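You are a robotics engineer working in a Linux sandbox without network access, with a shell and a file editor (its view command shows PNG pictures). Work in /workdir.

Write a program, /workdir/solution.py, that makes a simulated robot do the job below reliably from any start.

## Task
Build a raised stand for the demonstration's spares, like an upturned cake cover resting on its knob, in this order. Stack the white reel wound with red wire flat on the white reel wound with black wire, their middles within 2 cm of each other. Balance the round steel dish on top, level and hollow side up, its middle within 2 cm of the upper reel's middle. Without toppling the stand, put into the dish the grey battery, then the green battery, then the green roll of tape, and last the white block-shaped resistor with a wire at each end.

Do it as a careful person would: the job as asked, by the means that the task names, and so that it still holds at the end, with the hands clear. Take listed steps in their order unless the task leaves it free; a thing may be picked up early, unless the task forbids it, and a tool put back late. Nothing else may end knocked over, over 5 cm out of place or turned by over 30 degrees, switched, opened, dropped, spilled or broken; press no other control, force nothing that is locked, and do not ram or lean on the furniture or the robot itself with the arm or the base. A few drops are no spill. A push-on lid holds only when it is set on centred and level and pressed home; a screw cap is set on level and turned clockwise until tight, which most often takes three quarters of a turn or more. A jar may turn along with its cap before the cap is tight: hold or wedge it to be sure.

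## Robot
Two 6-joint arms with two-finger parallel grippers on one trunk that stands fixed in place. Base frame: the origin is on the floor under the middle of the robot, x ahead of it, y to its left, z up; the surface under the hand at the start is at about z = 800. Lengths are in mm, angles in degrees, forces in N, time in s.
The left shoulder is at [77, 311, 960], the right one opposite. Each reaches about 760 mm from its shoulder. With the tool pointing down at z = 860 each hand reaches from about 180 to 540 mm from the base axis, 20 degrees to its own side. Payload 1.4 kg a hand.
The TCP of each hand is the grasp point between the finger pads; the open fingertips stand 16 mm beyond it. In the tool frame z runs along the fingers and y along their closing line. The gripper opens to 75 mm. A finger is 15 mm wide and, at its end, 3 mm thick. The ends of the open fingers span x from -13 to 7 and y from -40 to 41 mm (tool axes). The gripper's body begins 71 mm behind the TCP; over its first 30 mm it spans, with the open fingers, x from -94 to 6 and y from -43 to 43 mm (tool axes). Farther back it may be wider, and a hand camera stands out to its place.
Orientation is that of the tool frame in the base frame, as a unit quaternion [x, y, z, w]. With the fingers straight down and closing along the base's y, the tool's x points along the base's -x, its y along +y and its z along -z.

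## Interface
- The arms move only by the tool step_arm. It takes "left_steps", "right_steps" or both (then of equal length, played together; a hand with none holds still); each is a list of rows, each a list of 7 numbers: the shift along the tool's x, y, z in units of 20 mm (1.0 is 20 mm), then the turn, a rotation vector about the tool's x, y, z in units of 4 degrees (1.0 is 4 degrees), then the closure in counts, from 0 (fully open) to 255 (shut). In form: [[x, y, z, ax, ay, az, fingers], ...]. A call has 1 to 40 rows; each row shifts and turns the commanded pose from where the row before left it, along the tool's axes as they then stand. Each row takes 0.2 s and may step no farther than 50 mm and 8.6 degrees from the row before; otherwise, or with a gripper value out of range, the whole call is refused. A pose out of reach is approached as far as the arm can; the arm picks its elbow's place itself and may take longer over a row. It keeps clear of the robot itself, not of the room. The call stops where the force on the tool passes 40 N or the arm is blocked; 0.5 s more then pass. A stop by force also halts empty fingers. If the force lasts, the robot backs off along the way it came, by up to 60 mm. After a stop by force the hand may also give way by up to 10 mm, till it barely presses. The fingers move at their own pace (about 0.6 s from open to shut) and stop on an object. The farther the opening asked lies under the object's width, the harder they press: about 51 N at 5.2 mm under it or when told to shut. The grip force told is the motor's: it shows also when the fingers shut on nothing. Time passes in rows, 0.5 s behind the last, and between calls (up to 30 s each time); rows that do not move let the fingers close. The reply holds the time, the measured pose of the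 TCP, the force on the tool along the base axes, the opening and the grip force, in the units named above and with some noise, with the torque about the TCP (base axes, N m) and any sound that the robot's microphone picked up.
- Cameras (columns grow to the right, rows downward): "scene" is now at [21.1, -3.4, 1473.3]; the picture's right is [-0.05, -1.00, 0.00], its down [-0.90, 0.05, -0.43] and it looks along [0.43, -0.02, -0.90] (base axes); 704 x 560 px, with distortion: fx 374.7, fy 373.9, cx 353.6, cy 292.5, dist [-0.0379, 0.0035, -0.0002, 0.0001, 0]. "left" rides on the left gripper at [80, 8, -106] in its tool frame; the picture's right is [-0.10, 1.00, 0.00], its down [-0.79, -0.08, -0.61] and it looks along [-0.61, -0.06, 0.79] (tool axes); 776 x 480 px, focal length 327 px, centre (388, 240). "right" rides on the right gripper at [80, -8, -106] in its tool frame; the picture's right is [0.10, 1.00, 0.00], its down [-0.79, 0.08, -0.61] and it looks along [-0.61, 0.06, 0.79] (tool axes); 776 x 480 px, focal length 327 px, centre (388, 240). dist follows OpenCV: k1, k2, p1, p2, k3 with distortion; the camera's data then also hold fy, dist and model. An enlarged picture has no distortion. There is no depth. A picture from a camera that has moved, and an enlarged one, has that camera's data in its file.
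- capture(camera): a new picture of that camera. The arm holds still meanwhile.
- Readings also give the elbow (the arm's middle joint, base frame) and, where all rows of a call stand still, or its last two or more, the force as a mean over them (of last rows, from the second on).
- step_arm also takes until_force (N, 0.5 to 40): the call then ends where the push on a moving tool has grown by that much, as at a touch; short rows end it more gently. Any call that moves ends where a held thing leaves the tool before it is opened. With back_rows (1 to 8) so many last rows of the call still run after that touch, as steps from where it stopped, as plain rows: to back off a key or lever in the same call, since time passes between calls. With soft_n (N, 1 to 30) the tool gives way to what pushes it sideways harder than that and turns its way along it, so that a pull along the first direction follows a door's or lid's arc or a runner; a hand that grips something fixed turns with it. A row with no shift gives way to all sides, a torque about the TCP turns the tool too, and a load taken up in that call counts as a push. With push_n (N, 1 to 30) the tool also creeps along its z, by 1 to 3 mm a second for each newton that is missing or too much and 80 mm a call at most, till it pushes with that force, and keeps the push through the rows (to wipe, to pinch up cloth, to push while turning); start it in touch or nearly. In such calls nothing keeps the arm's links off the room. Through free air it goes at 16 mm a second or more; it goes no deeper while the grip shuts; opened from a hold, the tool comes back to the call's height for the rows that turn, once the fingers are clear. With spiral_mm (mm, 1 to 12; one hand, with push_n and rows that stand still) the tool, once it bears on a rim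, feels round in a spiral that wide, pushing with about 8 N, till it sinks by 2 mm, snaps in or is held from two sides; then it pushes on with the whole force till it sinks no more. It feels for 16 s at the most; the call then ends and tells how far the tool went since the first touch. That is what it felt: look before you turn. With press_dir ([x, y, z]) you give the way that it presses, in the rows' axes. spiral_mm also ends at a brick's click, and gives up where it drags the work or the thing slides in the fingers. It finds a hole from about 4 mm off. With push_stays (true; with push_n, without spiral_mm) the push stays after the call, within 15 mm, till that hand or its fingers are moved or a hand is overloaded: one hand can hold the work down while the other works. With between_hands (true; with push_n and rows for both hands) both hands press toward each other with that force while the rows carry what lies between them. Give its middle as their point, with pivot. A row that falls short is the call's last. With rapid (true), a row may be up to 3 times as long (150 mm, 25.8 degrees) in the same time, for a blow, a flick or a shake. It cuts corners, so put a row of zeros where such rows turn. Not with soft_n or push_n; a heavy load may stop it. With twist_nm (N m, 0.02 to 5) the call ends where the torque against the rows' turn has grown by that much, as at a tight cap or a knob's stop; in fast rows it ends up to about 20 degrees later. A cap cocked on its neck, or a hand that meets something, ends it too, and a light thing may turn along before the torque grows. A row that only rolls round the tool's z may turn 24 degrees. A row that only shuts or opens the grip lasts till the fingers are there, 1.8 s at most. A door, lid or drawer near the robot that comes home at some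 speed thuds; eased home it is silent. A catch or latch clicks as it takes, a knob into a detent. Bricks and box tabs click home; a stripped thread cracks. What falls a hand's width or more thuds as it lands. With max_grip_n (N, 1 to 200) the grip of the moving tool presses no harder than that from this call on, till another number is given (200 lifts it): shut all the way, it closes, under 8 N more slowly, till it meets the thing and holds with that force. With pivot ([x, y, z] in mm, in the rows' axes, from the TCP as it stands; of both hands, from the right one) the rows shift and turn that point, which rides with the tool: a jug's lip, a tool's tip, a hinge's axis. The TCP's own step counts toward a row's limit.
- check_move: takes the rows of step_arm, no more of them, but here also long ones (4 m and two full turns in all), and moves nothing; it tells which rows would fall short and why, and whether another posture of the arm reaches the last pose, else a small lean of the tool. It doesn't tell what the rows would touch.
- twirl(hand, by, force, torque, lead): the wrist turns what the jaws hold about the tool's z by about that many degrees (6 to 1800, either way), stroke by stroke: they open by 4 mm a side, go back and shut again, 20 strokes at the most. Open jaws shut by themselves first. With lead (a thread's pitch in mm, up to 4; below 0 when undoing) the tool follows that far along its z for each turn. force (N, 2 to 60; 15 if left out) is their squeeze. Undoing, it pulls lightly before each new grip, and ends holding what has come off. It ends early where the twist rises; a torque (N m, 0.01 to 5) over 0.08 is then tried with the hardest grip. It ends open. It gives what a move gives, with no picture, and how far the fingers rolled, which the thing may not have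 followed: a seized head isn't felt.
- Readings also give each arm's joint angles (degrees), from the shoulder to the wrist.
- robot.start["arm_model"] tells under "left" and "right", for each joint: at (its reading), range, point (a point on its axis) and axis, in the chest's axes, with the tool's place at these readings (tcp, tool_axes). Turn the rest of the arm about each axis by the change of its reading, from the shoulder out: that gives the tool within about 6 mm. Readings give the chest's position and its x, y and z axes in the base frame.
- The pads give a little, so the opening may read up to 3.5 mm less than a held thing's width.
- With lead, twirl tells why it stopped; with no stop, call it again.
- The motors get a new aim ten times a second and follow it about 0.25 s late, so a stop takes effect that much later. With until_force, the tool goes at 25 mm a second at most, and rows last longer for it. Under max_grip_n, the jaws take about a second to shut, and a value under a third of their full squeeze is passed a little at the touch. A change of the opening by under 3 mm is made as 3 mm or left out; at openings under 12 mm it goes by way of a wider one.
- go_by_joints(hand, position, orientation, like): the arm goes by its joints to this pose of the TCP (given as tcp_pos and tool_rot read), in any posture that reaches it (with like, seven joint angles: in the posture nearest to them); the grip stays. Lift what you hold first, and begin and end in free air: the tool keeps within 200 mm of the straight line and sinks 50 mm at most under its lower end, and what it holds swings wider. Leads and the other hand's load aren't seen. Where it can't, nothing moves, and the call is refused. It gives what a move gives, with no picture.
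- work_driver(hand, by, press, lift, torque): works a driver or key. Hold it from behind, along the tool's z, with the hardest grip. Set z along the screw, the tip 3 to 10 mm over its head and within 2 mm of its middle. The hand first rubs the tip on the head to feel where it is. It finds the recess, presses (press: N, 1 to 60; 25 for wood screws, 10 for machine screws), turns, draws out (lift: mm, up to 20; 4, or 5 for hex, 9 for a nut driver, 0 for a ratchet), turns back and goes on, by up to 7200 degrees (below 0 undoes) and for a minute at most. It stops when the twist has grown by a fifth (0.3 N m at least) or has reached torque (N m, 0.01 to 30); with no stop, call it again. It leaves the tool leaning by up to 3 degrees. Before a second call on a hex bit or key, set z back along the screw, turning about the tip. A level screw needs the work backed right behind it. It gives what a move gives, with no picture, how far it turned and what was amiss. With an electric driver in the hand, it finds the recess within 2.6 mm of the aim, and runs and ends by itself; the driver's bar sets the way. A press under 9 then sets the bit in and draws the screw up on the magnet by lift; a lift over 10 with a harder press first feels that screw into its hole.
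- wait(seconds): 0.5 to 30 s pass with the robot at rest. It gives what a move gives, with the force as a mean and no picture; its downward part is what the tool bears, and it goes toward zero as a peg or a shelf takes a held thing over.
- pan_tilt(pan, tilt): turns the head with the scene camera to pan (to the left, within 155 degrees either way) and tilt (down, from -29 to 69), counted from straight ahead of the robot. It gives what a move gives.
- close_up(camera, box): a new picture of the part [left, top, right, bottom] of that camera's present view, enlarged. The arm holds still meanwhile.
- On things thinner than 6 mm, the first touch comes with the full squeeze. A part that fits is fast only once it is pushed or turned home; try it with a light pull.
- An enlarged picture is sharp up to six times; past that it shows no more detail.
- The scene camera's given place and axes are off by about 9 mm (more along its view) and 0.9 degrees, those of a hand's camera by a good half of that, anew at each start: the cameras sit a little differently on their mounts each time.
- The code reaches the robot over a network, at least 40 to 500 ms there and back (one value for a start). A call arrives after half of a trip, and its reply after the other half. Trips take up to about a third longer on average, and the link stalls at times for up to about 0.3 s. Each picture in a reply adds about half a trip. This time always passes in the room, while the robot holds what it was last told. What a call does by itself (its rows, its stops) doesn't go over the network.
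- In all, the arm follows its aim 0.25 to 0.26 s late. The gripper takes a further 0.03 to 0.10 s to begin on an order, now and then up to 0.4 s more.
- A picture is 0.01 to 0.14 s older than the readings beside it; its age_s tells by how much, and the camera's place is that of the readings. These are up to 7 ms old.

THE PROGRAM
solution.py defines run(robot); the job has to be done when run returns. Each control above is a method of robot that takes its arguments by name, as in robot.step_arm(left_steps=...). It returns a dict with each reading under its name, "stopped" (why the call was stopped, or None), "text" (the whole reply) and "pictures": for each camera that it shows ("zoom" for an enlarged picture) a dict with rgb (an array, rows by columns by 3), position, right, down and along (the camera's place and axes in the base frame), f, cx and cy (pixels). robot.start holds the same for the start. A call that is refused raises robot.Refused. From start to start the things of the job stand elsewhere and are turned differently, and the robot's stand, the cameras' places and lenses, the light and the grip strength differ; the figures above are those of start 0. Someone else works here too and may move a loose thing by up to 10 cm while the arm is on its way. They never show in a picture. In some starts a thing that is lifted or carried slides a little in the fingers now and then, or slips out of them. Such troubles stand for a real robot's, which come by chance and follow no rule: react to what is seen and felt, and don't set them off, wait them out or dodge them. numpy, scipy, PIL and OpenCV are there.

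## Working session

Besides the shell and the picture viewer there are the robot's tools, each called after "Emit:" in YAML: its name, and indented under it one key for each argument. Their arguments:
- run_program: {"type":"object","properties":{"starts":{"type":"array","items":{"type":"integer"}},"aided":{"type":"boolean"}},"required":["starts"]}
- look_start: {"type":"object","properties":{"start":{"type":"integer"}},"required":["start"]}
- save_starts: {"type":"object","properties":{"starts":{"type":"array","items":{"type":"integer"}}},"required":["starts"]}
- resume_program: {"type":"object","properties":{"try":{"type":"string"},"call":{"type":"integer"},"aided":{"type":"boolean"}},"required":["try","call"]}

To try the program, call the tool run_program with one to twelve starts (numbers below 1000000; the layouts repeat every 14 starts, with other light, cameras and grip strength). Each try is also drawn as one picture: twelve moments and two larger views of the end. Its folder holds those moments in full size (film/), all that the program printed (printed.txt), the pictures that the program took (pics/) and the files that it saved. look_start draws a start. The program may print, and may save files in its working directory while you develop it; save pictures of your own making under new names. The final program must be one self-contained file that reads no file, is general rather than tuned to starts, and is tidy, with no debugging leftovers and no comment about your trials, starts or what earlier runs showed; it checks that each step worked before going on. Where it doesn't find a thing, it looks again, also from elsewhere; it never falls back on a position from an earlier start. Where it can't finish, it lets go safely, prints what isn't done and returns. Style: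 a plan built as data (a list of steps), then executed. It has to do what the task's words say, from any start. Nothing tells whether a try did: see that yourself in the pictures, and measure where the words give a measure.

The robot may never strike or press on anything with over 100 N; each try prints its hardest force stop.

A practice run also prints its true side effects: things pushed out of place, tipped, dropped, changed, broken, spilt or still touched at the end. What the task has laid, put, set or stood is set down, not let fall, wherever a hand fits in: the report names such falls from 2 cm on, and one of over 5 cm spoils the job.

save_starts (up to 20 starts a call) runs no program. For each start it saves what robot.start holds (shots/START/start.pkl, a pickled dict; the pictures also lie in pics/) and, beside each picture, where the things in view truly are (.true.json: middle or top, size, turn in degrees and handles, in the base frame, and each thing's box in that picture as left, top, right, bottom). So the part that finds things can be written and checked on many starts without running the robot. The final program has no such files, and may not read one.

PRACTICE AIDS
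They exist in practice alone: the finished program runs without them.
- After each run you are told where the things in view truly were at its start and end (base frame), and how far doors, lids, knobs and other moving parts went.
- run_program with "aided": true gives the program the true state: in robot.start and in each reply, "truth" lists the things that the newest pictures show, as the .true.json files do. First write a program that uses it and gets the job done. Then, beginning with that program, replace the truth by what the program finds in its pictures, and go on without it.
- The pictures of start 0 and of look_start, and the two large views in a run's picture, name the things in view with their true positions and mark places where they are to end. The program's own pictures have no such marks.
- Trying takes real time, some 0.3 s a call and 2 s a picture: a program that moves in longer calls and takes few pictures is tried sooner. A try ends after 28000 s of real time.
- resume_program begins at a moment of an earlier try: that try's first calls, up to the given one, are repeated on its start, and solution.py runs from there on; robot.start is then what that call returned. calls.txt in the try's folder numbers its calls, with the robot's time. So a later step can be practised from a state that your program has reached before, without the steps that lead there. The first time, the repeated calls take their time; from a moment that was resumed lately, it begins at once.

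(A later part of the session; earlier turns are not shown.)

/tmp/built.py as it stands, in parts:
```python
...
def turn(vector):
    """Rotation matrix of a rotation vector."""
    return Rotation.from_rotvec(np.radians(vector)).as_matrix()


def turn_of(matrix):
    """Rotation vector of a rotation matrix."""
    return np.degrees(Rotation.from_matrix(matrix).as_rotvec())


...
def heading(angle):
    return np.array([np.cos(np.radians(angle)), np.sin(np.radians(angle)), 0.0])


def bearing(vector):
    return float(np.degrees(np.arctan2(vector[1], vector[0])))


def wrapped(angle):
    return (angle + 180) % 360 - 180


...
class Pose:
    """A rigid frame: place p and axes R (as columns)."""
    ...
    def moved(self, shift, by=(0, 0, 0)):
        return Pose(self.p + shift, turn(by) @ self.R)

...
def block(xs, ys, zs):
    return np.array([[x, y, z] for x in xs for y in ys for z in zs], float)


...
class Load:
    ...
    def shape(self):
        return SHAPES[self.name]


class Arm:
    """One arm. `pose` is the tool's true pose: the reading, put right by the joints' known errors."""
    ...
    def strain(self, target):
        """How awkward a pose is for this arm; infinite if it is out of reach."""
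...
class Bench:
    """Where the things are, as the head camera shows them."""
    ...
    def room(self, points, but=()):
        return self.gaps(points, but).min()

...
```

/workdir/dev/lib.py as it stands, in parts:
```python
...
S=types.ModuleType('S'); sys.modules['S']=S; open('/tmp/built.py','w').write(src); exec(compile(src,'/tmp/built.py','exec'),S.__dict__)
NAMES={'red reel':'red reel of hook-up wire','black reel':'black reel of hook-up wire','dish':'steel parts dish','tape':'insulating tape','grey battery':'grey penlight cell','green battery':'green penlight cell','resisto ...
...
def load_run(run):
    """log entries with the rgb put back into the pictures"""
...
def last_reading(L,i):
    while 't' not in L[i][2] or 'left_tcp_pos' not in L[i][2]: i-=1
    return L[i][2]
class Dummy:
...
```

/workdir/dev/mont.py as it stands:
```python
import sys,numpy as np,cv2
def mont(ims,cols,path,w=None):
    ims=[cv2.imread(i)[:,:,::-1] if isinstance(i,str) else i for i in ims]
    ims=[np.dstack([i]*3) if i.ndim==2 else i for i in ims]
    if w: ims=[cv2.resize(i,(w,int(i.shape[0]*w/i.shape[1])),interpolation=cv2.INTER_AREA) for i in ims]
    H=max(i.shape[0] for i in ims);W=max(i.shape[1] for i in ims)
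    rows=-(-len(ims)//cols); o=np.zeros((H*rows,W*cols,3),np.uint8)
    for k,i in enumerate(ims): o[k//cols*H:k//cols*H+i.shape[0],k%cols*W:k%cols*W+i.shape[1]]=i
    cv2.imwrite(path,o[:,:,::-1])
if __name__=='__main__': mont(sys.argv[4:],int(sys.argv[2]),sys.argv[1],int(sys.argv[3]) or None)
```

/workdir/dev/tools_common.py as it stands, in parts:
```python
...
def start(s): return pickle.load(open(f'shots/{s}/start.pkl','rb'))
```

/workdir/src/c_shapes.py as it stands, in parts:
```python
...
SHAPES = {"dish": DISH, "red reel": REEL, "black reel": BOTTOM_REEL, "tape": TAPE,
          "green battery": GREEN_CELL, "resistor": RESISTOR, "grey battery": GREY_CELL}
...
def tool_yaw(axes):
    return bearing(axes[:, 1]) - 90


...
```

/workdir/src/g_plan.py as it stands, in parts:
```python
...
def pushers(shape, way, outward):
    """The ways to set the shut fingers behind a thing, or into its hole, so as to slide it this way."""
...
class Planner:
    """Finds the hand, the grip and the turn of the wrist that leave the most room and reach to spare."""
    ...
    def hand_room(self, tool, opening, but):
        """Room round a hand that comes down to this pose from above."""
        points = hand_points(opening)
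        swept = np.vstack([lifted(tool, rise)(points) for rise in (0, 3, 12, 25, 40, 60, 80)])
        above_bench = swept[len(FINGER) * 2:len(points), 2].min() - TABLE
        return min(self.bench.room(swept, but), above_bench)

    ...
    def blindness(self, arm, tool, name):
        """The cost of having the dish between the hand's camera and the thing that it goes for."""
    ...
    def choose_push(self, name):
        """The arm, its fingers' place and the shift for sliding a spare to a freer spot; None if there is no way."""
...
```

Emit:
run_program:
  starts: [44,46,47,48,49,51]
  aided: true

```text
start 44: the program ran to its end; ended at 456 s after 285 calls; force stops 0; side effects: none; picture: runs/023_start44/film.png
truly, at the start (base frame, mm): red reel of hook-up wire middle [416.0, 335.0, 812.0], turned 19.0 degrees; black reel of hook-up wire middle [398.0, -4.0, 812.0], turned 152.0 degrees; steel parts dish middle [415.0, 126.0, 821.0], turned -4.0 degrees; grey penlight cell middle [407.0, -316.0, 807.0], turned 117.0 degrees; green penlight cell middle [497.0, -321.0, 807.0], turned 104.0 degrees; insulating tape middle [463.0, -138.0, 809.0], turned -168.0 degrees; cement power resistor middle [333.0, -100.0, 804.0], turned 19.0 degrees; calculator clear key middle [591.0, -141.0, 816.0], slid to -0.0 (shut 0.0, open 2.0); calculator zero key middle [591.0, -164.0, 816.0], slid to -0.0 (shut 0.0, open 2.0); calculator equals key middle [591.0, -187.0, 816.0], slid to -0.0 (shut 0.0, open 2.0); calculator plus key middle [591.0, -210.0, 816.0], slid to -0.0 (shut 0.0, open 2.0); calculator one key middle [614.0, -141.0, 816.0], slid to -0.0 (shut 0.0, open 2.0); calculator two key middle [614.0, -164.0, 816.0], slid to -0.0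 (shut 0.0, open 2.0); calculator three key middle [614.0, -187.0, 816.0], slid to -0.0 (shut 0.0, open 2.0); calculator minus key middle [614.0, -210.0, 816.0], slid to -0.0 (shut 0.0, open 2.0); calculator four key middle [636.0, -141.0, 816.0], slid to -0.0 (shut 0.0, open 2.0)
truly, at the end (base frame, mm): red reel of hook-up wire middle [402.0, -8.0, 836.0], turned -29.0 degrees; black reel of hook-up wire middle [398.0, -4.0, 812.0], turned 152.0 degrees; steel parts dish middle [403.0, -9.0, 869.0], turned -22.0 degrees; grey penlight cell middle [368.0, 10.0, 869.0], turned -109.0 degrees; green penlight cell middle [445.0, -75.0, 807.0], turned -148.0 degrees; insulating tape middle [513.0, -36.0, 809.0], turned -175.0 degrees; cement power resistor middle [333.0, -100.0, 804.0], turned 19.0 degrees
truly, parts that move: calculator clear key slides from 0 (shut) to 2 (open) mm: -0 at the start, -0 to -0 on the way, -0 at the end; calculator zero key slides from 0 (shut) to 2 (open) mm: -0 at the start, -0 to -0 on the way, -0 at the end; calculator equals key slides from 0 (shut) to 2 (open) mm: -0 at the start, -0 to -0 on the way, -0 at the end; calculator plus key slides from 0 (shut) to 2 (open) mm: -0 at the start, -0 to -0 on the way, -0 at the end; calculator one key slides from 0 (shut) to 2 (open) mm: -0 at the start, -0 to -0 on the way, -0 at the end; calculator two key slides from 0 (shut) to 2 (open) mm: -0 at the start, -0 to -0 on the way, -0 at the end; calculator three key slides from 0 (shut) to 2 (open) mm: -0 at the start, -0 to -0 on the way, -0 at the end; calculator minus key slides from 0 (shut) to 2 (open) mm: -0 at the start, -0 to -0 on the way, -0 at the end
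                                                                                                                                                                                                                                                                                                                                                                                                                                                                                                                                                                                                                                                                                                                                                                                                                                                                                                                                                                                                                                                                                                                                                                                                                                                                                                                                                                                                                                                                                                                                                                                                                                                                                                                                                                                                                                                                                                                                                                                                                                                                                                                                                                                                                                                                                                                                                                                                                                                                                                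                                                                                                 
.

start 46: the program ran to its end; ended at 753 s after 611 calls; force stops 0; side effects: none; picture: runs/023_start46/film.png
truly, at the start (base frame, mm): red reel of hook-up wire middle [431.0, 256.0, 812.0], turned -31.0 degrees; black reel of hook-up wire middle [406.0, -73.0, 812.0], turned -128.0 degrees; steel parts dish middle [408.0, 111.0, 821.0], turned -90.0 degrees; grey penlight cell middle [421.0, -146.0, 807.0], turned -165.0 degrees; green penlight cell middle [380.0, -364.0, 807.0], turned -95.0 degrees; insulating tape middle [529.0, -185.0, 809.0], turned 0.0 degrees; cement power resistor middle [339.0, -248.0, 804.0], turned -39.0 degrees; calculator clear key middle [591.0, -140.0, 816.0], slid to -0.0 (shut 0.0, open 2.0); calculator zero key middle [591.0, -163.0, 816.0], slid to -0.0 (shut 0.0, open 2.0); calculator equals key middle [591.0, -186.0, 816.0], slid to -0.0 (shut 0.0, open 2.0); calculator plus key middle [591.0, -209.0, 816.0], slid to -0.0 (shut 0.0, open 2.0); red supply lead middle [661.0, 338.0, 814.0]; calculator one key middle [614.0, -140.0, 816.0], slid to -0.0 (shut 0.0, open 2.0); calculator two key middle [614.0, -163.0, 816.0], slid to -0.0 (shut 0.0, open 2.0); calculator three key middle [614.0, -186.0, 816.0], slid to -0.0 (shut 0.0, open 2.0); calculator minus key middle [614.0, -209.0, 816.0], slid to -0.0 (shut 0.0, open 2.0)
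truly, at the end (base frame, mm): steel parts dish middle [414.0, -76.0, 869.0], turned -87.0 degrees; grey penlight cell middle [421.0, -115.0, 869.0], turned -176.0 degrees; green penlight cell middle [423.0, -91.0, 869.0], turned 4.0 degrees; insulating tape middle [420.0, -49.0, 871.0], turned 48.0 degrees
truly, parts that move: calculator clear key slides from 0 (shut) to 2 (open) mm: -0 at the start, -0 to -0 on the way, -0 at the end; calculator zero key slides from 0 (shut) to 2 (open) mm: -0 at the start, -0 to -0 on the way, -0 at the end; calculator equals key slides from 0 (shut) to 2 (open) mm: -0 at the start, -0 to -0 on the way, -0 at the end; calculator plus key slides from 0 (shut) to 2 (open) mm: -0 at the start, -0 to -0 on the way, -0 at the end; calculator one key slides from 0 (shut) to 2 (open) mm: -0 at the start, -0 to -0 on the way, -0 at the end; calculator two key slides from 0 (shut) to 2 (open) mm: -0 at the start, -0 to -0 on the way, -0 at the end; calculator three key slides from 0 (shut) to 2 (open) mm: -0 at the start, -0 to -0 on the way, -0 at the end; calculator minus key slides from 0 (shut) to 2 (open) mm: -0 at the start, -0 to -0 on the way, -0 at the end
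                                                                                                                                                                                                                                                                                                                                                                                                                                                                                                                                                                                                                                                                                                                                                                                                                                                                                                                                                                                                                                                                                                                                                                                                                                                                                                                                                                                                                                                                                                                                                                                                                                                                                                                                                                                                                                                                                                                                                                                                                                                                                                                                                                                                                                                                                                                                                                                                                                                                                                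                                                                                                 
.

start 47: the program ran to its end; ended at 364 s after 339 calls; force stops 0; side effects: none; picture: runs/023_start47/film.png
truly, at the start (base frame, mm): red reel of hook-up wire middle [412.0, 273.0, 812.0], turned 156.0 degrees; black reel of hook-up wire middle [406.0, -65.0, 812.0], turned -134.0 degrees; steel parts dish middle [420.0, 118.0, 821.0], turned -91.0 degrees; grey penlight cell middle [357.0, -271.0, 807.0], turned 27.0 degrees; green penlight cell middle [299.0, -341.0, 807.0], turned -83.0 degrees; insulating tape middle [448.0, -178.0, 809.0], turned -120.0 degrees; cement power resistor middle [335.0, -180.0, 804.0], turned -115.0 degrees; red supply lead middle [611.0, 338.0, 814.0]; black supply lead middle [645.0, 304.0, 815.0]; red lead alligator clip middle [588.0, 123.0, 803.0], turned -104.0 degrees; pen click button middle [541.0, 51.0, 804.0], slid to -0.0 (shut 0.0, open 6.0); black lead alligator clip middle [650.0, 126.0, 803.0], turned -98.0 degrees; ballpoint pen middle [608.0, 66.0, 811.0], turned -167.0 degrees; calculator zero key middle [541.0, -164.0, 816.0], slid to -0.0 (shut 0.0, open 2.0); calculator equals key middle [541.0, -187.0, 816.0], slid to -0.0 (shut 0.0, open 2.0); calculator clear key middle [541.0, -141.0, 816.0], slid to -0.0 (shut 0.0, open 2.0)
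truly, at the end (base frame, mm): red reel of hook-up wire middle [410.0, -65.0, 836.0], turned 129.0 degrees; black reel of hook-up wire middle [406.0, -65.0, 812.0], turned -134.0 degrees; steel parts dish middle [410.0, -65.0, 869.0], turned -88.0 degrees; grey penlight cell middle [419.0, -104.0, 869.0], turned 5.0 degrees; green penlight cell middle [419.0, -81.0, 869.0], turned 3.0 degrees; insulating tape middle [479.0, -96.0, 809.0], turned -134.0 degrees; cement power resistor middle [348.0, -130.0, 804.0], turned -86.0 degrees; red meter lead middle [619.0, -592.0, 806.0]; red meter lead plug middle [606.0, -413.0, 840.0], turned -90.0 degrees; black meter lead middle [626.0, -594.0, 806.0]
truly, parts that move: pen click button slides from 0 (shut) to 6 (open) mm: -0 at the start, -0 to -0 on the way, -0 at the end; calculator zero key slides from 0 (shut) to 2 (open) mm: -0 at the start, -0 to -0 on the way, -0 at the end; calculator equals key slides from 0 (shut) to 2 (open) mm: -0 at the start, -0 to -0 on the way, -0 at the end; calculator clear key slides from 0 (shut) to 2 (open) mm: -0 at the start, -0 to -0 on the way, -0 at the end; calculator plus key slides from 0 (shut) to 2 (open) mm: -0 at the start, -0 to -0 on the way, -0 at the end; calculator two key slides from 0 (shut) to 2 (open) mm: -0 at the start, -0 to -0 on the way, -0 at the end; calculator three key slides from 0 (shut) to 2 (open) mm: -0 at the start, -0 to -0 on the way, -0 at the end; calculator one key slides from 0 (shut) to 2 (open) mm: -0 at the start, -0 to -0 on the way, -0 at the end
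                                                                                                                                                                                                                                                                                                                                                                                                                                                                                                                                                                                                                                                                                                                                                                                                                                                                                                                                                                                                                                                                                                                                                                                                                                                                                                                                                                                                                                                                                                                                                                                                                                                                                                                                                                                                                                                                                                                                                                                                                                                                                                                                                                                                                                                                                                                                                                                                                                                                                                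                                                                                                 
.

start 48: the program ran to its end; ended at 577 s after 463 calls; force stops 0; side effects: none; picture: runs/023_start48/film.png
truly, at the start (base frame, mm): red reel of hook-up wire middle [390.0, 227.0, 812.0], turned -80.0 degrees; black reel of hook-up wire middle [387.0, -94.0, 812.0], turned -129.0 degrees; steel parts dish middle [413.0, 63.0, 821.0], turned -42.0 degrees; grey penlight cell middle [376.0, -397.0, 807.0], turned -150.0 degrees; green penlight cell middle [449.0, -382.0, 807.0], turned -60.0 degrees; insulating tape middle [445.0, -206.0, 809.0], turned -4.0 degrees; cement power resistor middle [342.0, -198.0, 804.0], turned 5.0 degrees; calculator equals key middle [591.0, -237.0, 816.0], slid to -0.0 (shut 0.0, open 2.0); calculator plus key middle [591.0, -260.0, 816.0], slid to -0.0 (shut 0.0, open 2.0); calculator zero key middle [591.0, -214.0, 816.0], slid to -0.0 (shut 0.0, open 2.0); calculator clear key middle [591.0, -191.0, 816.0], slid to -0.0 (shut 0.0, open 2.0); calculator three key middle [614.0, -237.0, 816.0], slid to -0.0 (shut 0.0, open 2.0); calculator minus key middle [614.0, -260.0, 816.0], slid to -0.0 (shut 0.0, open 2.0); calculator two key middle [614.0, -214.0, 816.0], slid to -0.0 (shut 0.0, open 2.0); calculator one key middle [614.0, -191.0, 816.0], slid to -0.0 (shut 0.0, open 2.0); calculator six key middle [636.0, -237.0, 816.0], slid to -0.0 (shut 0.0, open 2.0)
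truly, at the end (base frame, mm): red reel of hook-up wire middle [419.0, -158.0, 812.0], turned -89.0 degrees; black reel of hook-up wire middle [386.0, -100.0, 812.0], turned -131.0 degrees; steel parts dish middle [399.0, -52.0, 837.0], turned -46.0 degrees; grey penlight cell middle [475.0, -135.0, 807.0], turned -113.0 degrees; green penlight cell middle [449.0, -382.0, 807.0], turned -60.0 degrees; insulating tape middle [448.0, -212.0, 809.0], turned -4.0 degrees; cement power resistor middle [497.0, -120.0, 804.0], turned 60.0 degrees
truly, parts that move: calculator equals key slides from 0 (shut) to 2 (open) mm: -0 at the start, -0 to -0 on the way, -0 at the end; calculator plus key slides from 0 (shut) to 2 (open) mm: -0 at the start, -0 to -0 on the way, -0 at the end; calculator zero key slides from 0 (shut) to 2 (open) mm: -0 at the start, -0 to -0 on the way, -0 at the end; calculator clear key slides from 0 (shut) to 2 (open) mm: -0 at the start, -0 to -0 on the way, -0 at the end; calculator three key slides from 0 (shut) to 2 (open) mm: -0 at the start, -0 to -0 on the way, -0 at the end; calculator minus key slides from 0 (shut) to 2 (open) mm: -0 at the start, -0 to -0 on the way, -0 at the end; calculator two key slides from 0 (shut) to 2 (open) mm: -0 at the start, -0 to -0 on the way, -0 at the end; calculator one key slides from 0 (shut) to 2 (open) mm: -0 at the start, -0 to -0 on the way, -0 at the end
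                                                                                                                                                                                                                                                                                                                                                                                                                                                                                                                                                                                                                                                                                                                                                                                                                                                                                                                                                                                                                                                                                                                                                                                                                                                                                                                                                                                                                                                                                                                                                                                                                                                                                                                                                                                                                                                                                                                                                                                                                                                                                                                                                                                                                                                                                                                                                                                                                                                                                                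                                                                                                 
.

start 49: the program ran to its end; ended at 316 s after 235 calls; force stops 0; side effects: none; picture: runs/023_start49/film.png
truly, at the start (base frame, mm): red reel of hook-up wire middle [474.0, 319.0, 812.0], turned 56.0 degrees; black reel of hook-up wire middle [391.0, 14.0, 812.0], turned -93.0 degrees; steel parts dish middle [415.0, 149.0, 821.0], turned 85.0 degrees; grey penlight cell middle [340.0, -241.0, 807.0], turned 123.0 degrees; green penlight cell middle [402.0, -278.0, 807.0], turned 91.0 degrees; insulating tape middle [494.0, -130.0, 809.0], turned 154.0 degrees; cement power resistor middle [343.0, -102.0, 804.0], turned -35.0 degrees; calculator plus key middle [591.0, -209.0, 816.0], slid to -0.0 (shut 0.0, open 2.0); calculator equals key middle [591.0, -186.0, 816.0], slid to -0.0 (shut 0.0, open 2.0); calculator minus key middle [614.0, -209.0, 816.0], slid to -0.0 (shut 0.0, open 2.0); calculator zero key middle [591.0, -163.0, 816.0], slid to -0.0 (shut 0.0, open 2.0); calculator three key middle [614.0, -186.0, 816.0], slid to -0.0 (shut 0.0, open 2.0); calculator clear key middle [591.0, -140.0, 816.0], slid to -0.0 (shut 0.0, open 2.0); calculator times key middle [636.0, -209.0, 816.0], slid to -0.0 (shut 0.0, open 2.0); calculator two key middle [614.0, -163.0, 816.0], slid to -0.0 (shut 0.0, open 2.0); calculator six key middle [636.0, -186.0, 816.0], slid to -0.0 (shut 0.0, open 2.0)
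truly, at the end (base frame, mm): red reel of hook-up wire middle [396.0, 10.0, 836.0], turned 12.0 degrees; black reel of hook-up wire middle [391.0, 14.0, 812.0], turned -93.0 degrees; steel parts dish middle [415.0, 149.0, 821.0], turned 85.0 degrees; grey penlight cell middle [374.0, -76.0, 807.0], turned -180.0 degrees; green penlight cell middle [449.0, -66.0, 807.0], turned 110.0 degrees; insulating tape middle [494.0, -130.0, 809.0], turned 154.0 degrees; cement power resistor middle [343.0, -102.0, 804.0], turned -35.0 degrees
truly, parts that move: calculator plus key slides from 0 (shut) to 2 (open) mm: -0 at the start, -0 to -0 on the way, -0 at the end; calculator equals key slides from 0 (shut) to 2 (open) mm: -0 at the start, -0 to -0 on the way, -0 at the end; calculator minus key slides from 0 (shut) to 2 (open) mm: -0 at the start, -0 to -0 on the way, -0 at the end; calculator zero key slides from 0 (shut) to 2 (open) mm: -0 at the start, -0 to -0 on the way, -0 at the end; calculator three key slides from 0 (shut) to 2 (open) mm: -0 at the start, -0 to -0 on the way, -0 at the end; calculator clear key slides from 0 (shut) to 2 (open) mm: -0 at the start, -0 to -0 on the way, -0 at the end; calculator times key slides from 0 (shut) to 2 (open) mm: -0 at the start, -0 to -0 on the way, -0 at the end; calculator two key slides from 0 (shut) to 2 (open) mm: -0 at the start, -0 to -0 on the way, -0 at the end
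                                                                                                                                                                                                                                                                                                                                                                                                                                                                                                                                                                                                                                                                                                                                                                                                                                                                                                                                                                                                                                                                                                                                                                                                                                                                                                                                                                                                                                                                                                                                                                                                                                                                                                                                                                                                                                                                                                                                                                                                                                                                                                                                                                                                                                                                                                                                                                                                                                                                                                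                                                                                                 
.

start 51: the program ran to its end; ended at 277 s after 270 calls; force stops 0; side effects: none; picture: runs/023_start51/film.png
truly, at the start (base frame, mm): red reel of hook-up wire middle [454.0, 329.0, 812.0], turned -145.0 degrees; black reel of hook-up wire middle [459.0, -34.0, 812.0], turned 71.0 degrees; steel parts dish middle [401.0, 130.0, 821.0], turned 173.0 degrees; grey penlight cell middle [477.0, -233.0, 807.0], turned -128.0 degrees; green penlight cell middle [412.0, -223.0, 807.0], turned -145.0 degrees; insulating tape middle [491.0, -148.0, 809.0], turned 174.0 degrees; cement power resistor middle [344.0, -145.0, 804.0], turned -35.0 degrees; calculator plus key middle [591.0, -210.0, 816.0], slid to -0.0 (shut 0.0, open 2.0); calculator equals key middle [591.0, -187.0, 816.0], slid to -0.0 (shut 0.0, open 2.0); calculator minus key middle [614.0, -210.0, 816.0], slid to -0.0 (shut 0.0, open 2.0); calculator zero key middle [591.0, -164.0, 816.0], slid to -0.0 (shut 0.0, open 2.0); calculator three key middle [614.0, -187.0, 816.0], slid to -0.0 (shut 0.0, open 2.0); calculator clear key middle [591.0, -141.0, 816.0], slid to -0.0 (shut 0.0, open 2.0); calculator times key middle [636.0, -210.0, 816.0], slid to -0.0 (shut 0.0, open 2.0); calculator two key middle [614.0, -164.0, 816.0], slid to -0.0 (shut 0.0, open 2.0); calculator six key middle [636.0, -187.0, 816.0], slid to -0.0 (shut 0.0, open 2.0)
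truly, at the end (base frame, mm): red reel of hook-up wire middle [460.0, -36.0, 836.0], turned -160.0 degrees; black reel of hook-up wire middle [457.0, -33.0, 812.0], turned 70.0 degrees; steel parts dish middle [460.0, -36.0, 869.0], turned 170.0 degrees; grey penlight cell middle [549.0, -59.0, 807.0], turned -84.0 degrees; green penlight cell middle [412.0, -223.0, 807.0], turned -145.0 degrees; insulating tape middle [452.0, -120.0, 809.0], turned -151.0 degrees; cement power resistor middle [344.0, -145.0, 804.0], turned -35.0 degrees
truly, parts that move: calculator plus key slides from 0 (shut) to 2 (open) mm: -0 at the start, -0 to -0 on the way, -0 at the end; calculator equals key slides from 0 (shut) to 2 (open) mm: -0 at the start, -0 to -0 on the way, -0 at the end; calculator minus key slides from 0 (shut) to 2 (open) mm: -0 at the start, -0 to -0 on the way, -0 at the end; calculator zero key slides from 0 (shut) to 2 (open) mm: -0 at the start, -0 to -0 on the way, -0 at the end; calculator three key slides from 0 (shut) to 2 (open) mm: -0 at the start, -0 to -0 on the way, -0 at the end; calculator clear key slides from 0 (shut) to 2 (open) mm: -0 at the start, -0 to -0 on the way, -0 at the end; calculator times key slides from 0 (shut) to 2 (open) mm: -0 at the start, -0 to -0 on the way, -0 at the end; calculator two key slides from 0 (shut) to 2 (open) mm: -0 at the start, -0 to -0 on the way, -0 at the end
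                                                                                                                                                                                                                                                                                                                                                                                                                                                                                                                                                                                                                                                                                                                                                                                                                                                                                                                                                                                                                                                                                                                                                                                                                                                                                                                                                                                                                                                                                                                                                                                                                                                                                                                                                                                                                                                                                                                                                                                                                                                                                                                                                                                                                                                                                                                                                                                                                                                                                                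                                                                                                 
.
```

```bash
cd /workdir && for s in 44 46 47 49 51; do echo == $s; grep -E "CROWD|PARK|PUSH|Trying|SOUND|STOP|MISSING|Traceback|Error|Not done" runs/023_start$s/printed.txt | cut -c1-170 | sed -e 's/^\[[0-9]* [0-9]*s\]//' | uniq -c | head -12; done
```

```text
== 44
      1  CROWD {'tape': None, 'green battery': None}
      1  PARK green battery [445.5 -71.9 800. ] -147.05018547094753 True
      1  PARK tape [509.3 -34.7 800. ] 70.01390968519597 True
      1 Trying to put the green battery into the dish: forgotten on purpose
      1    MISSING {'green battery'}
      1  PUSH ('green battery',) None 2.6s | true [445.0, -75.0, 807.0] tilt 21 yaw -148.0
      1 Trying to put the green battery into the dish: no hand can get at the green battery
      1  PUSH ('green battery',) None 2.6s | true [445.0, -75.0, 807.0] tilt 21 yaw -148.0
      1 Trying to put the green battery into the dish: no hand can get at the green battery
      1  PUSH ('green battery',) None 2.6s | true [445.0, -75.0, 807.0] tilt 21 yaw -148.0
      1 Trying to put the green battery into the dish: no hand can get at the green battery
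      1  PUSH ('green battery',) None 2.6s | true [445.0, -75.0, 807.0] tilt 21 yaw -148.0
== 46
      1  CROWD {'resistor': None, 'green battery': None}
      1  PARK green battery [ 353.5 -136.7  800. ] -135.9577026103982 True
      1  PARK resistor [ 501.2 -107.9  800. ] -20.26848858290753 True
      1 Trying to put the green battery into the dish: forgotten on purpose
      1  PUSH ('green battery',) ('right', 'yaw -30 lean 29 side 30', 'room 14', array([ 73.8, -81.5,   0. ])) 2.0s | true [357.0, -133.0, 807.0] tilt 9 yaw 45.0
      1 Trying to put the resistor into the dish: forgotten on purpose
      1    MISSING {'resistor'}
      1 Trying to put the resistor into the dish: the resistor is nowhere to be seen
      1    MISSING {'resistor'}
      1 Trying to put the resistor into the dish: the resistor is nowhere to be seen
      1    MISSING {'resistor'}
      1 Trying to put the resistor into the dish: the resistor is nowhere to be seen
== 47
      1  CROWD {'tape': None, 'resistor': None}
      1  PARK tape [ 464.4 -105.2  800. ] -117.27185244172024 True
      1  PARK resistor [ 336.9 -135.4  800. ] 93.53341955026521 True
      1 Trying to put the tape into the dish: forgotten on purpose
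      1    MISSING {'tape'}
      1  PUSH ('tape',) None 2.0s | true [479.0, -96.0, 809.0] tilt 0 yaw -134.0
      1 Trying to put the tape into the dish: no hand can get at the tape
      1  PUSH ('tape',) None 2.2s | true [479.0, -96.0, 809.0] tilt 0 yaw -134.0
      1 Trying to put the tape into the dish: no hand can get at the tape
      1  PUSH ('tape',) None 2.1s | true [479.0, -96.0, 809.0] tilt 0 yaw -134.0
      1 Trying to put the tape into the dish: no hand can get at the tape
      1  PUSH ('tape',) None 2.2s | true [479.0, -96.0, 809.0] tilt 0 yaw -134.0
== 49
      1  CROWD {'grey battery': None, 'green battery': None}
      1  PARK grey battery [366.7 -78.8 800. ] -179.97342913585405 True
      1  PARK green battery [446.7 -67.7 800. ] -70.31656755932217 True
      1  PUSH ('resistor',) None 0.8s | true [343.0, -102.0, 804.0] tilt 0 yaw -35.0
      1 Trying to move the resistor clear of the stand: no hand can get at the resistor
      1  PUSH ('resistor',) None 0.8s | true [343.0, -102.0, 804.0] tilt 0 yaw -35.0
      1 Trying to move the resistor clear of the stand: no hand can get at the resistor
      1  PUSH ('resistor',) None 0.8s | true [343.0, -102.0, 804.0] tilt 0 yaw -35.0
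      1 Trying to move the resistor clear of the stand: no hand can get at the resistor
      1  PUSH ('resistor',) None 0.8s | true [343.0, -102.0, 804.0] tilt 0 yaw -35.0
      1 Trying to move the resistor clear of the stand: no hand can get at the resistor
      1  PUSH ('resistor',) None 0.8s | true [343.0, -102.0, 804.0] tilt 0 yaw -35.0
== 51
      1  CROWD {'grey battery': None, 'tape': None}
      1  PARK grey battery [544.4 -60.5 800. ] 98.08878424670749 True
      1  PARK tape [ 443.7 -124.6  800. ] -85.10942351258795 True
      1 Trying to put the grey battery into the dish: forgotten on purpose
      1    MISSING {'grey battery'}
      1  PUSH ('grey battery',) None 1.3s | true [549.0, -59.0, 807.0] tilt 27 yaw -84.0
      1 Trying to put the grey battery into the dish: no hand can get at the grey battery
      1  PUSH ('grey battery',) None 1.3s | true [549.0, -59.0, 807.0] tilt 27 yaw -84.0
      1 Trying to put the grey battery into the dish: no hand can get at the grey battery
      1  PUSH ('grey battery',) None 1.3s | true [549.0, -59.0, 807.0] tilt 27 yaw -84.0
      1 Trying to put the grey battery into the dish: no hand can get at the grey battery
      1  PUSH ('grey battery',) None 1.3s | true [549.0, -59.0, 807.0] tilt 27 yaw -84.0
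```

```bash
cd /workdir && grep -n -E "CROWD|PARK|PUSH|Trying|SOUND|STOP|MISSING|Traceback|Error|Not done| map " runs/023_start48/printed.txt | cut -c1-170 | sed -n 8,32p
```

```text
9:[16 10s] CROWD {'grey battery': None, 'resistor': None}
24:[65 85s]   map red reel [ 395.5 -101.2  836. ] yaw -50 tilt 0.0 | true [389.0, -98.0, 836.0] tilt 0 yaw -118.0
26:[65 85s] PARK grey battery [ 468.2 -130.7  800. ] 66.26202201357161 True
40:[103 132s]   map grey battery [ 465.4 -131.4  807. ] yaw 67 tilt 0.0 | true [459.0, -129.0, 807.0] tilt 9 yaw -113.0
42:[103 132s] PARK resistor [ 503.7 -123.7  800. ] -121.66875451745877 True
55:[139 183s]   map resistor [ 502.5 -123.6  804.5] yaw 59 tilt 0.0 | true [497.0, -120.0, 804.0] tilt 0 yaw 59.0
59:Trying to put the dish on the red reel: the dish isn't where it was
61:[158 207s]   map dish [408.2 128.9 821. ] yaw -0 tilt 0.0 | true [401.0, 133.0, 821.0] tilt 0 yaw -43.0
69:[171 233s] STOPPED stopped in row 21 (right hand): the held thing left the tool; the commanded pose is now the measured one
70:Trying to put the dish on the red reel: the right arm stopped: stopped in row 21 (right hand): the held thing left the tool; the commanded pose is now the measured one
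72:[190 239s]   map red reel [ 424.6 -161.5  812. ] yaw 0 tilt 0.0 | true [419.0, -158.0, 812.0] tilt 0 yaw -89.0
73:[190 239s]   map tape [ 453.9 -215.8  809.5] yaw 0 tilt 0.0 | true [448.0, -212.0, 809.0] tilt 0 yaw -4.0
74:[190 239s]   MISSING {'grey battery', 'black reel', 'resistor', 'dish'}
83:Trying to put the red reel on the black reel: the black reel is nowhere to be seen
85:[229 288s]   MISSING {'grey battery', 'black reel', 'resistor', 'dish'}
94:Trying to put the red reel on the black reel: the black reel is nowhere to be seen
96:[268 335s]   MISSING {'grey battery', 'black reel', 'resistor', 'dish'}
105:Trying to put the red reel on the black reel: the black reel is nowhere to be seen
107:[307 383s]   MISSING {'grey battery', 'black reel', 'resistor', 'dish'}
116:Trying to put the red reel on the black reel: the black reel is nowhere to be seen
118:[346 431s]   MISSING {'grey battery', 'black reel', 'resistor', 'dish'}
127:Trying to put the red reel on the black reel: the black reel is nowhere to be seen
129:[385 479s]   MISSING {'grey battery', 'black reel', 'resistor', 'dish'}
138:Trying to put the red reel on the black reel: the black reel is nowhere to be seen
140:[424 526s]   MISSING {'grey battery', 'black reel', 'resistor', 'dish'}
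```

```bash
cd /workdir && sed -n 56,70p runs/023_start48/printed.txt | cut -c1-230; cat > /tmp/t.py <<'E'
from lib import *
L=pickle.load(open('runs/023_start48/log.pkl','rb'))
for i,(c,a,r) in enumerate(L):
    if isinstance(r,dict) and r.get('stopped'):
        print(i,c,len(a['right_steps'])); print(np.round(a['right_steps'],2)[::3]); p=last_reading(L,i-1); print(p['right_tcp_pos'],p['right_gripper_width'],p['right_joint angles']); print(r['right_tcp_pos'],r['right_gripper_width'],r['right_joint angles'],r['right_ft_force'])
        for t in r.get('truth') or []:
            if t['name'] in NAMES.values(): print(t['name'],t['centre'],t['tilt'])
E
./py /tmp/t.py
```

```text
[139 183s] CHOOSE ('dish', 'red reel') ('right', 'yaw 36 lean 21 side 17', 'room 25') 0.7s
[141 192s]   sight right dish fix [-0.3 -0.2 -2.2 -0.2  0.4 -0. ] [resis:1.0 dish:1.0]
[144 195s]   sight right dish fix [-0.1 -0.6  0.4 -0.1 -0.  -0.1] [grey :1.0 resis:1.0 !dish]
Trying to put the dish on the red reel: the dish isn't where it was
[158 207s] SURVEY 1.0s
[158 207s]   map dish [408.2 128.9 821. ] yaw -0 tilt 0.0 | true [401.0, 133.0, 821.0] tilt 0 yaw -43.0
[158 207s] CHOOSE ('dish', 'red reel') ('right', 'yaw 27 lean 21 side 17', 'room 68') 0.6s
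[160 216s]   sight right dish fix [-0.7  0.  -1.7  0.   0.1  0.1] [dish:1.0]
[163 220s]   sight right dish fix [ 0.  -0.2 -0.3 -0.  -0.2  0. ] [dish:1.0]
[166 222s]   sight right dish fix [ 0.2 -0.4  0.1 -0.1  0.3 -0.1] [dish:0.8]
[168 225s]   grip right (0,) 4.7 moved [1.8 4.2 1.4] | true [396.0, 134.0, 822.0] tilt 2 yaw -37.0
[170 227s]   sight right None fix [0. 0. 0. 0. 0. 0.] [] load 0.86 d[ 7.8 -0.8 -0.8 -0.9  0.1 -5.1] at [398.4 120.1 836.1] tilt 2.6 | true [391.0, 123.0, 835.0] tilt 3 yaw -37.0
[170 227s] LEAVE dish red reel [ 0.  0. 45.] yaw 17 lean 19 side 17 
[171 233s] STOPPED stopped in row 21 (right hand): the held thing left the tool; the commanded pose is now the measured one
Trying to put the dish on the red reel: the right arm stopped: stopped in row 21 (right hand): the held thing left the tool; the commanded pose is now the measured one
204 step_arm 24
[[ -0.07   0.07  -0.48   0.15   0.2    0.03 255.  ]
 [ -0.02   0.02  -0.16   0.05   0.07   0.01 255.  ]
 [  0.05  -0.09  -0.05   0.    -0.01   0.02 255.  ]
 [  0.05  -0.1   -0.05   0.    -0.01   0.02 255.  ]
 [  0.37  -0.77  -0.39   0.01  -0.09   0.19 255.  ]
 [  0.33  -0.78  -0.4    0.01  -0.09   0.18 255.  ]
 [  0.29  -0.79  -0.4    0.01  -0.09   0.18 255.  ]
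 [  0.25  -0.81  -0.41   0.02  -0.1    0.18 255.  ]]
[418.2, 60.5, 857.4] 4.7 [40.1, 47.0, 0.0, 67.9, 43.8, 78.7, 16.0]
[409.2, -128.1, 921.0] 0.0 [18.5, 19.0, 0.0, 97.3, 44.8, 72.6, 3.5] [-0.3, 0.6, -0.4]
red reel of hook-up wire [419.0, -158.0, 812.0] 0
black reel of hook-up wire [386.0, -100.0, 812.0] 0
steel parts dish [399.0, -52.0, 837.0] 25
grey penlight cell [475.0, -135.0, 807.0] 129
green penlight cell [449.0, -382.0, 807.0] 0
insulating tape [448.0, -212.0, 809.0] 0
cement power resistor [497.0, -120.0, 804.0] 0
```

View /workdir/runs/023_start48/film.png

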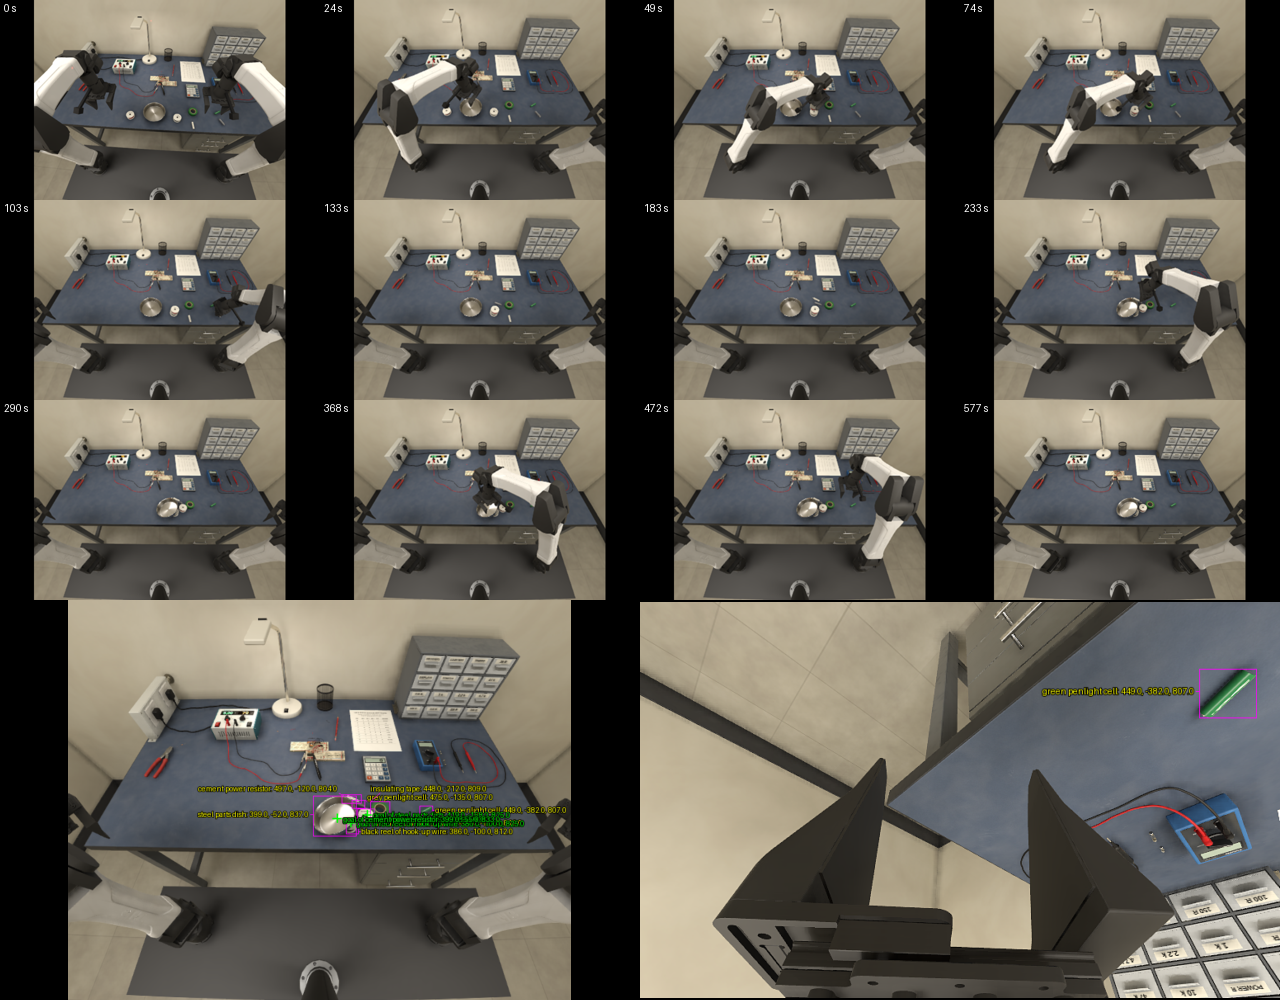

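```bash
cd /workdir && cat > dev/push_diag.py <<'E'
from lib import *
import collections
def ax(R): t=S.turn_of(S.turn(-S.UP*S.tool_yaw(R))@R@S.DOWN); return f"y{S.wrapped(S.tool_yaw(R)):4.0f} l{-t[1]:3.0f} s{t[0]:3.0f}"
for run,n in (('023_start44','green battery'),('023_start47','tape'),('023_start51','grey battery'),('023_start49','resistor')):
    st=pickle.load(open(f'runs/{run}/start.pkl','rb')); L=pickle.load(open(f'runs/{run}/log.pkl','rb'))
    arms=[S.Arm(Dummy(st),side) for side in('left','right')]
    m=[r['things'] for c,a,r in L if c=='map' and n in r['things']][-1]
    b=S.Bench.__new__(S.Bench); b.arms=arms; b.things={k:S.Pose(*v) for k,v in m.items()}; b.clutter=np.zeros((0,2)); b.carried=set()
    b.bare=S.block(np.arange(335,525,5),np.arange(-450,450,5),(0,))[:,:2]
    P=S.Planner(b); home=b.things[n]; shape=S.SHAPES[n]
    c=P.choose_push(n)
    print(run,n,home.p,round(home.yaw),b.things['black reel'].p, c and (c[0].side,ax((c[2]@c[1].tool).R),c[3],P.hand_room(c[2]@c[1].tool,0,[n])))
    for arm in arms[1:]:
      for ang in range(0,360,30):
        way=home.R.T@S.heading(ang); out=[]
        sw=b.room(np.vstack([home(shape.skin)+S.heading(ang)*k for k in range(0,80,10)]),[n])
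        if sw<5: continue
        for g in S.pushers(shape,way,S.bearing(home.p-arm.chain.base)-home.yaw):
            t=home@g.tool; out.append((P.hand_room(t,0,[n]),arm.strain(t.moved(12*S.UP)),P.blindness(arm,t,n),ax(t.R)))
        if not out: print('  ',ang,'no pushers'); continue
        f=lambda o: '-' if not o else '%.0f st %.1f bl %.1f %s'%max(o)
        print('  ',ang,f'askew {abs(way[0]):.1f} swept {sw:.0f} |',f(out),'|',f([o for o in out if o[1]<99]),'|',f([o for o in out if o[1]+o[2]<99]))
E
./py dev/push_diag.py; python3 - <<'E'
import pickle
st=pickle.load(open('/workdir/runs/023_start44/start.pkl','rb')); print(st['arm_model']['right']['range'],st['arm_model']['right']['axis'])
E
```

```text
023_start44 green battery [443.97 -71.01 800.  ] 32 [395.6   -1.52 800.  ] None
   210 no pushers
   240 no pushers
   270 askew 0.5 swept 20 | -0 st inf bl 0.0 y -98 l 32 s-39 | -1 st 0.3 bl 0.0 y   2 l 29 s 30 | -1 st 0.3 bl 0.0 y   2 l 29 s 30
   300 askew 0.0 swept 20 | 2 st 0.0 bl 0.0 y  26 l 13 s 45 | 2 st 0.0 bl 0.0 y  26 l 13 s 45 | 2 st 0.0 bl 0.0 y  26 l 13 s 45
   330 askew 0.5 swept 9 | 3 st 0.0 bl 0.0 y  22 l 12 s 33 | 3 st 0.0 bl 0.0 y  22 l 12 s 33 | 3 st 0.0 bl 0.0 y  22 l 12 s 33
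023_start47 tape [ 465.7  -104.47  800.  ] 0 [393.68 -72.71 800.  ] None
   0 askew 1.0 swept 18 | 6 st inf bl 0.0 y  87 l 29 s 30 | 1 st 1.0 bl 0.0 y  79 l 26 s 18 | 1 st 1.0 bl 0.0 y  79 l 26 s 18
   30 askew 0.9 swept 18 | 7 st inf bl 0.0 y -95 l 29 s-30 | 1 st 0.6 bl 0.8 y  44 l 11 s 20 | 1 st 0.6 bl 0.8 y  44 l 11 s 20
   60 askew 0.5 swept 18 | 6 st inf bl 0.0 y -95 l 29 s-30 | 2 st 0.6 bl 0.8 y  44 l 11 s 20 | 2 st 0.6 bl 0.8 y  44 l 11 s 20
   90 askew 0.0 swept 11 | 5 st inf bl 0.0 y -95 l 29 s-30 | -1 st 0.4 bl inf y -19 l 10 s -0 | -1 st 0.0 bl 6.5 y  41 l 10 s -0
   210 askew 0.9 swept 6 | 2 st 0.1 bl 0.0 y  49 l 26 s 18 | 2 st 0.1 bl 0.0 y  49 l 26 s 18 | 2 st 0.1 bl 0.0 y  49 l 26 s 18
   240 askew 0.5 swept 18 | 4 st 1.3 bl 0.0 y  79 l 26 s 18 | 4 st 1.3 bl 0.0 y  79 l 26 s 18 | 4 st 1.3 bl 0.0 y  79 l 26 s 18
   270 askew 0.0 swept 18 | 7 st inf bl 0.0 y  87 l 29 s 30 | 3 st 1.2 bl 0.0 y  79 l 26 s 18 | 3 st 1.2 bl 0.0 y  79 l 26 s 18
   300 askew 0.5 swept 18 | 6 st inf bl 0.0 y  87 l 29 s 30 | 3 st 1.1 bl 0.0 y  79 l 26 s 18 | 3 st 1.1 bl 0.0 y  79 l 26 s 18
   330 askew 0.9 swept 18 | 6 st inf bl 0.0 y  87 l 29 s 30 | 4 st 3.2 bl 0.0 y  47 l 12 s 33 | 4 st 3.2 bl 0.0 y  47 l 12 s 33
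023_start51 grey battery [541.41 -64.27 800.  ] 95 [452.91 -38.87 800.  ] None
   0 askew 0.1 swept 46 | 15 st inf bl 0.0 y  95 l 32 s 39 | 3 st 0.0 bl 0.0 y  35 l 32 s 39 | 3 st 0.0 bl 0.0 y  35 l 32 s 39
   30 askew 0.4 swept 46 | 16 st inf bl 0.0 y  95 l 32 s 39 | 4 st 3.3 bl 0.0 y  84 l 42 s 15 | 4 st 3.3 bl 0.0 y  84 l 42 s 15
   60 askew 0.8 swept 46 | -0 st 3.0 bl 0.0 y 101 l 40 s  0 | -0 st 3.0 bl 0.0 y 101 l 40 s  0 | -0 st 3.0 bl 0.0 y 101 l 40 s  0
   90 no pushers
   120 no pushers
   240 askew 0.8 swept 24 | 32 st inf bl 0.0 y 117 l 29 s 30 | - | -
   270 no pushers
   300 no pushers
   330 askew 0.6 swept 46 | 6 st inf bl 0.0 y -86 l 12 s-33 | 1 st 0.2 bl 0.0 y  65 l 45 s 24 | 1 st 0.2 bl 0.0 y  65 l 45 s 24
023_start49 resistor [ 332.38 -106.79  800.  ] 145 [380.97   9.44 800.  ] ('right', 'y  57 l 32 s-39', array([  2.62, -63.21,   0.  ]), np.float64(4.3095030589246335))
   150 no pushers
   180 askew 0.8 swept 14 | 14 st 2.3 bl 0.0 y 124 l 29 s-30 | 14 st 2.3 bl 0.0 y 124 l 29 s-30 | 14 st 2.3 bl 0.0 y 124 l 29 s-30
   210 askew 0.4 swept 14 | 6 st inf bl 0.0 y 140 l 40 s  0 | 5 st 0.3 bl 0.0 y  -6 l 11 s 20 | 5 st 0.3 bl 0.0 y  -6 l 11 s 20
   240 askew 0.1 swept 14 | 2 st 1.4 bl 0.0 y -40 l 25 s -0 | 2 st 1.4 bl 0.0 y -40 l 25 s -0 | 2 st 1.4 bl 0.0 y -40 l 25 s -0
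   270 askew 0.6 swept 14 | 3 st 1.7 bl 0.0 y -40 l 40 s -0 | 3 st 1.7 bl 0.0 y -40 l 40 s -0 | 3 st 1.7 bl 0.0 y -40 l 40 s -0
   300 askew 0.9 swept 14 | 12 st 3.7 bl 0.0 y -53 l 42 s-15 | 12 st 3.7 bl 0.0 y -53 l 42 s-15 | 12 st 3.7 bl 0.0 y -53 l 42 s-15
   330 no pushers
[[-148.0, 173.0], [-88.0, 118.0], [0.0, 0.0], [2.0, 175.0], [-88.0, 88.0], [2.0, 178.0], [-118.0, 118.0]] [[0.0, 0.0, 1.0], [-0.6057, 0.7957, 0.0], [0.0, 0.0, 0.0], [-0.6057, 0.7957, 0.0], [-0.6057, 0.7957, 0.0], [-0.7955, -0.6057, -0.0172], [0.0169, 0.0063, -0.9998]]
```

```bash
cd /workdir && grep -n -A14 "PUSH" runs/023_start46/printed.txt | cut -c1-190; grep -n -m1 -B10 "nowhere" runs/023_start46/printed.txt | cut -c1-150; cat > /tmp/t.py <<'E'
from lib import *
L=load_run('runs/023_start46')
k=[i for i,(c,a,r) in enumerate(L) if c=='map' and 'resistor' not in r['things']]
ims=[r['pictures']['right']['rgb'] for c,a,r in L[k[0]:k[1]] if c=='capture' and 'right' in r['pictures']][1::2]
ims+=[r['pictures']['left']['rgb'] for c,a,r in L[k[0]:k[1]] if c=='capture' and 'left' in r['pictures']][1::2][:2]
Image.fromarray(np.vstack([np.hstack(ims[j:j+2]) for j in (0,2,4)])).resize((1164,1080)).save('/tmp/m1.png')
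E
./py /tmp/t.py
```

```text
104:[275 299s] PUSH ('green battery',) ('right', 'yaw -30 lean 29 side 30', 'room 14', array([ 73.8, -81.5,   0. ])) 2.0s | true [357.0, -133.0, 807.0] tilt 9 yaw 45.0
105-[277 314s]   sight right green battery fix [ 0.1 -0.5 -2.6 -0.   0.3  0. ] [green:0.9 tape:1.0]
106-[280 317s]   sight right green battery fix [-0.  -1.   1.  -0.  -0.1 -0.3] [green:1.0 resis:0.8 !tape]
107-[284 321s]   sight right green battery fix [ 0.3 -0.1  0.5 -0.1 -0.1 -0. ] [green:1.0 resis:0.8]
108-[314 349s] SURVEY 4.5s
109-[314 349s]   map green battery [ 427.4 -199.9  807. ] yaw 68 tilt 0.0 | true [432.0, -196.0, 807.0] tilt 153 yaw 68.0
110-[314 349s] CHOOSE ('green battery', 'dish') ('right', 'yaw 68 lean 34 side -0', 'room 9') 0.2s
111-[316 361s]   sight right green battery fix [ 1.2  0.5  2.2 -0.1 -0.3  0.2] [green:1.0 tape:1.0 resis:0.9]
112-[319 364s]   sight right green battery fix [-0.3 -0.3  0.3  0.  -0.  -0.1] [green:1.0 tape:1.0 resis:1.0]
113-[324 369s]   sight right green battery fix [-0.1 -0.1  0.3 -0.  -0.2 -0. ] [green:0.8 tape:1.0 resis:1.0]
114-[329 375s]   grip right (0,) 12.9 moved [-0.1  0.2  0.1] | true [431.0, -196.0, 807.0] tilt 153 yaw 69.0
115-[331 377s]   sight right None fix [-0.4 -0.2 -0.9 -0.1  0.2  0. ] [tape:1.0 resis:0.7] load 0.86 d[-0.4  0.   0.3  0.   0.   0. ] at [ 421.7 -200.1  829.2] tilt 1.5 | true [426.0, -197.0
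116-[331 377s] LEAVE green battery dish [  7.8 -16.7  21. ] yaw 3 lean 34 side -0 wall 25 room -0
117-[333 382s]   sight right dish fix [-1.2  0.3 -2.5  0.2  0.   0. ] [dish:1.0] load 0.90 d[ 0.8  0.  -0.6  0.   0.   0. ] at [414.1 -96.3 930.2] tilt 0.5 | true [418.0, -94.0, 931.0] tilt 
118-[336 385s]   sight right dish fix [ 0.   0.   0.4  0.1 -0.1  0. ] [dish:0.9] load 0.90 d[0. 0. 0. 0. 0. 0.] at [418.6 -94.9 908.6] tilt 0.2 | true [422.0, -92.0, 909.0] tilt 153 yaw 3.0 
--
190:[539 655s] PUSH ('resistor',) None 6.0s | true [502.0, -107.0, 804.0] tilt 0 yaw -19.0
191-Trying to put the resistor into the dish: no hand can get at the resistor
192-[545 655s] SURVEY 2.2s
193-[545 655s]   MISSING {'resistor'}
194-[547 669s]   sight right None fix [ 4.8 -3.8 -1.6 -0.6 -0.4 -0.5] [dish:1.0]
195-[550 673s]   sight right None fix [-1.3  3.4  0.5  0.6 -0.1  0.3] [dish:0.9]
196-[553 679s]   sight right None fix [-0.9  2.7  0.8  0.4  0.2  0.2] [dish:1.0]
197-[556 682s]   sight right None fix [0. 0. 0. 0. 0. 0.] []
198-[561 691s]   sight left None fix [-0.  -0.1  0.  -0.   0.  -0. ] [dish:1.0]
199-[564 694s]   sight left None fix [0. 0. 0. 0. 0. 0.] [!dish]
200-[567 699s]   sight left None fix [0. 0. 0. 0. 0. 0.] []
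201-[570 702s]   sight left None fix [0. 0. 0. 0. 0. 0.] []
202-Trying to put the resistor into the dish: the resistor is nowhere to be seen
203-[578 707s] SURVEY 2.3s
204-[578 707s]   MISSING {'resistor'}
139-[396 446s] SURVEY 2.5s
140-[396 446s]   MISSING {'resistor'}
141-[398 458s]   sight right None fix [ 2.2 -1.3 -0.9 -0.3 -0.4 -0.2] [dish:1.0]
142-[401 462s]   sight right None fix [ 0.3  3.6  0.4  0.5 -0.2  0. ] [dish:0.9]
143-[404 468s]   sight right None fix [ 0.6  3.3  1.6  0.4  0.3 -0.1] [dish:1.0]
144-[407 472s]   sight right None fix [0. 0. 0. 0. 0. 0.] []
145-[412 480s]   sight left None fix [ 0.9 -2.6  2.4 -0.6 -0.2 -0.1] [dish:1.0]
146-[415 484s]   sight left None fix [0. 0. 0. 0. 0. 0.] [!dish]
147-[418 488s]   sight left None fix [0. 0. 0. 0. 0. 0.] []
148-[421 492s]   sight left None fix [0. 0. 0. 0. 0. 0.] []
149:Trying to put the resistor into the dish: the resistor is nowhere to be seen
```

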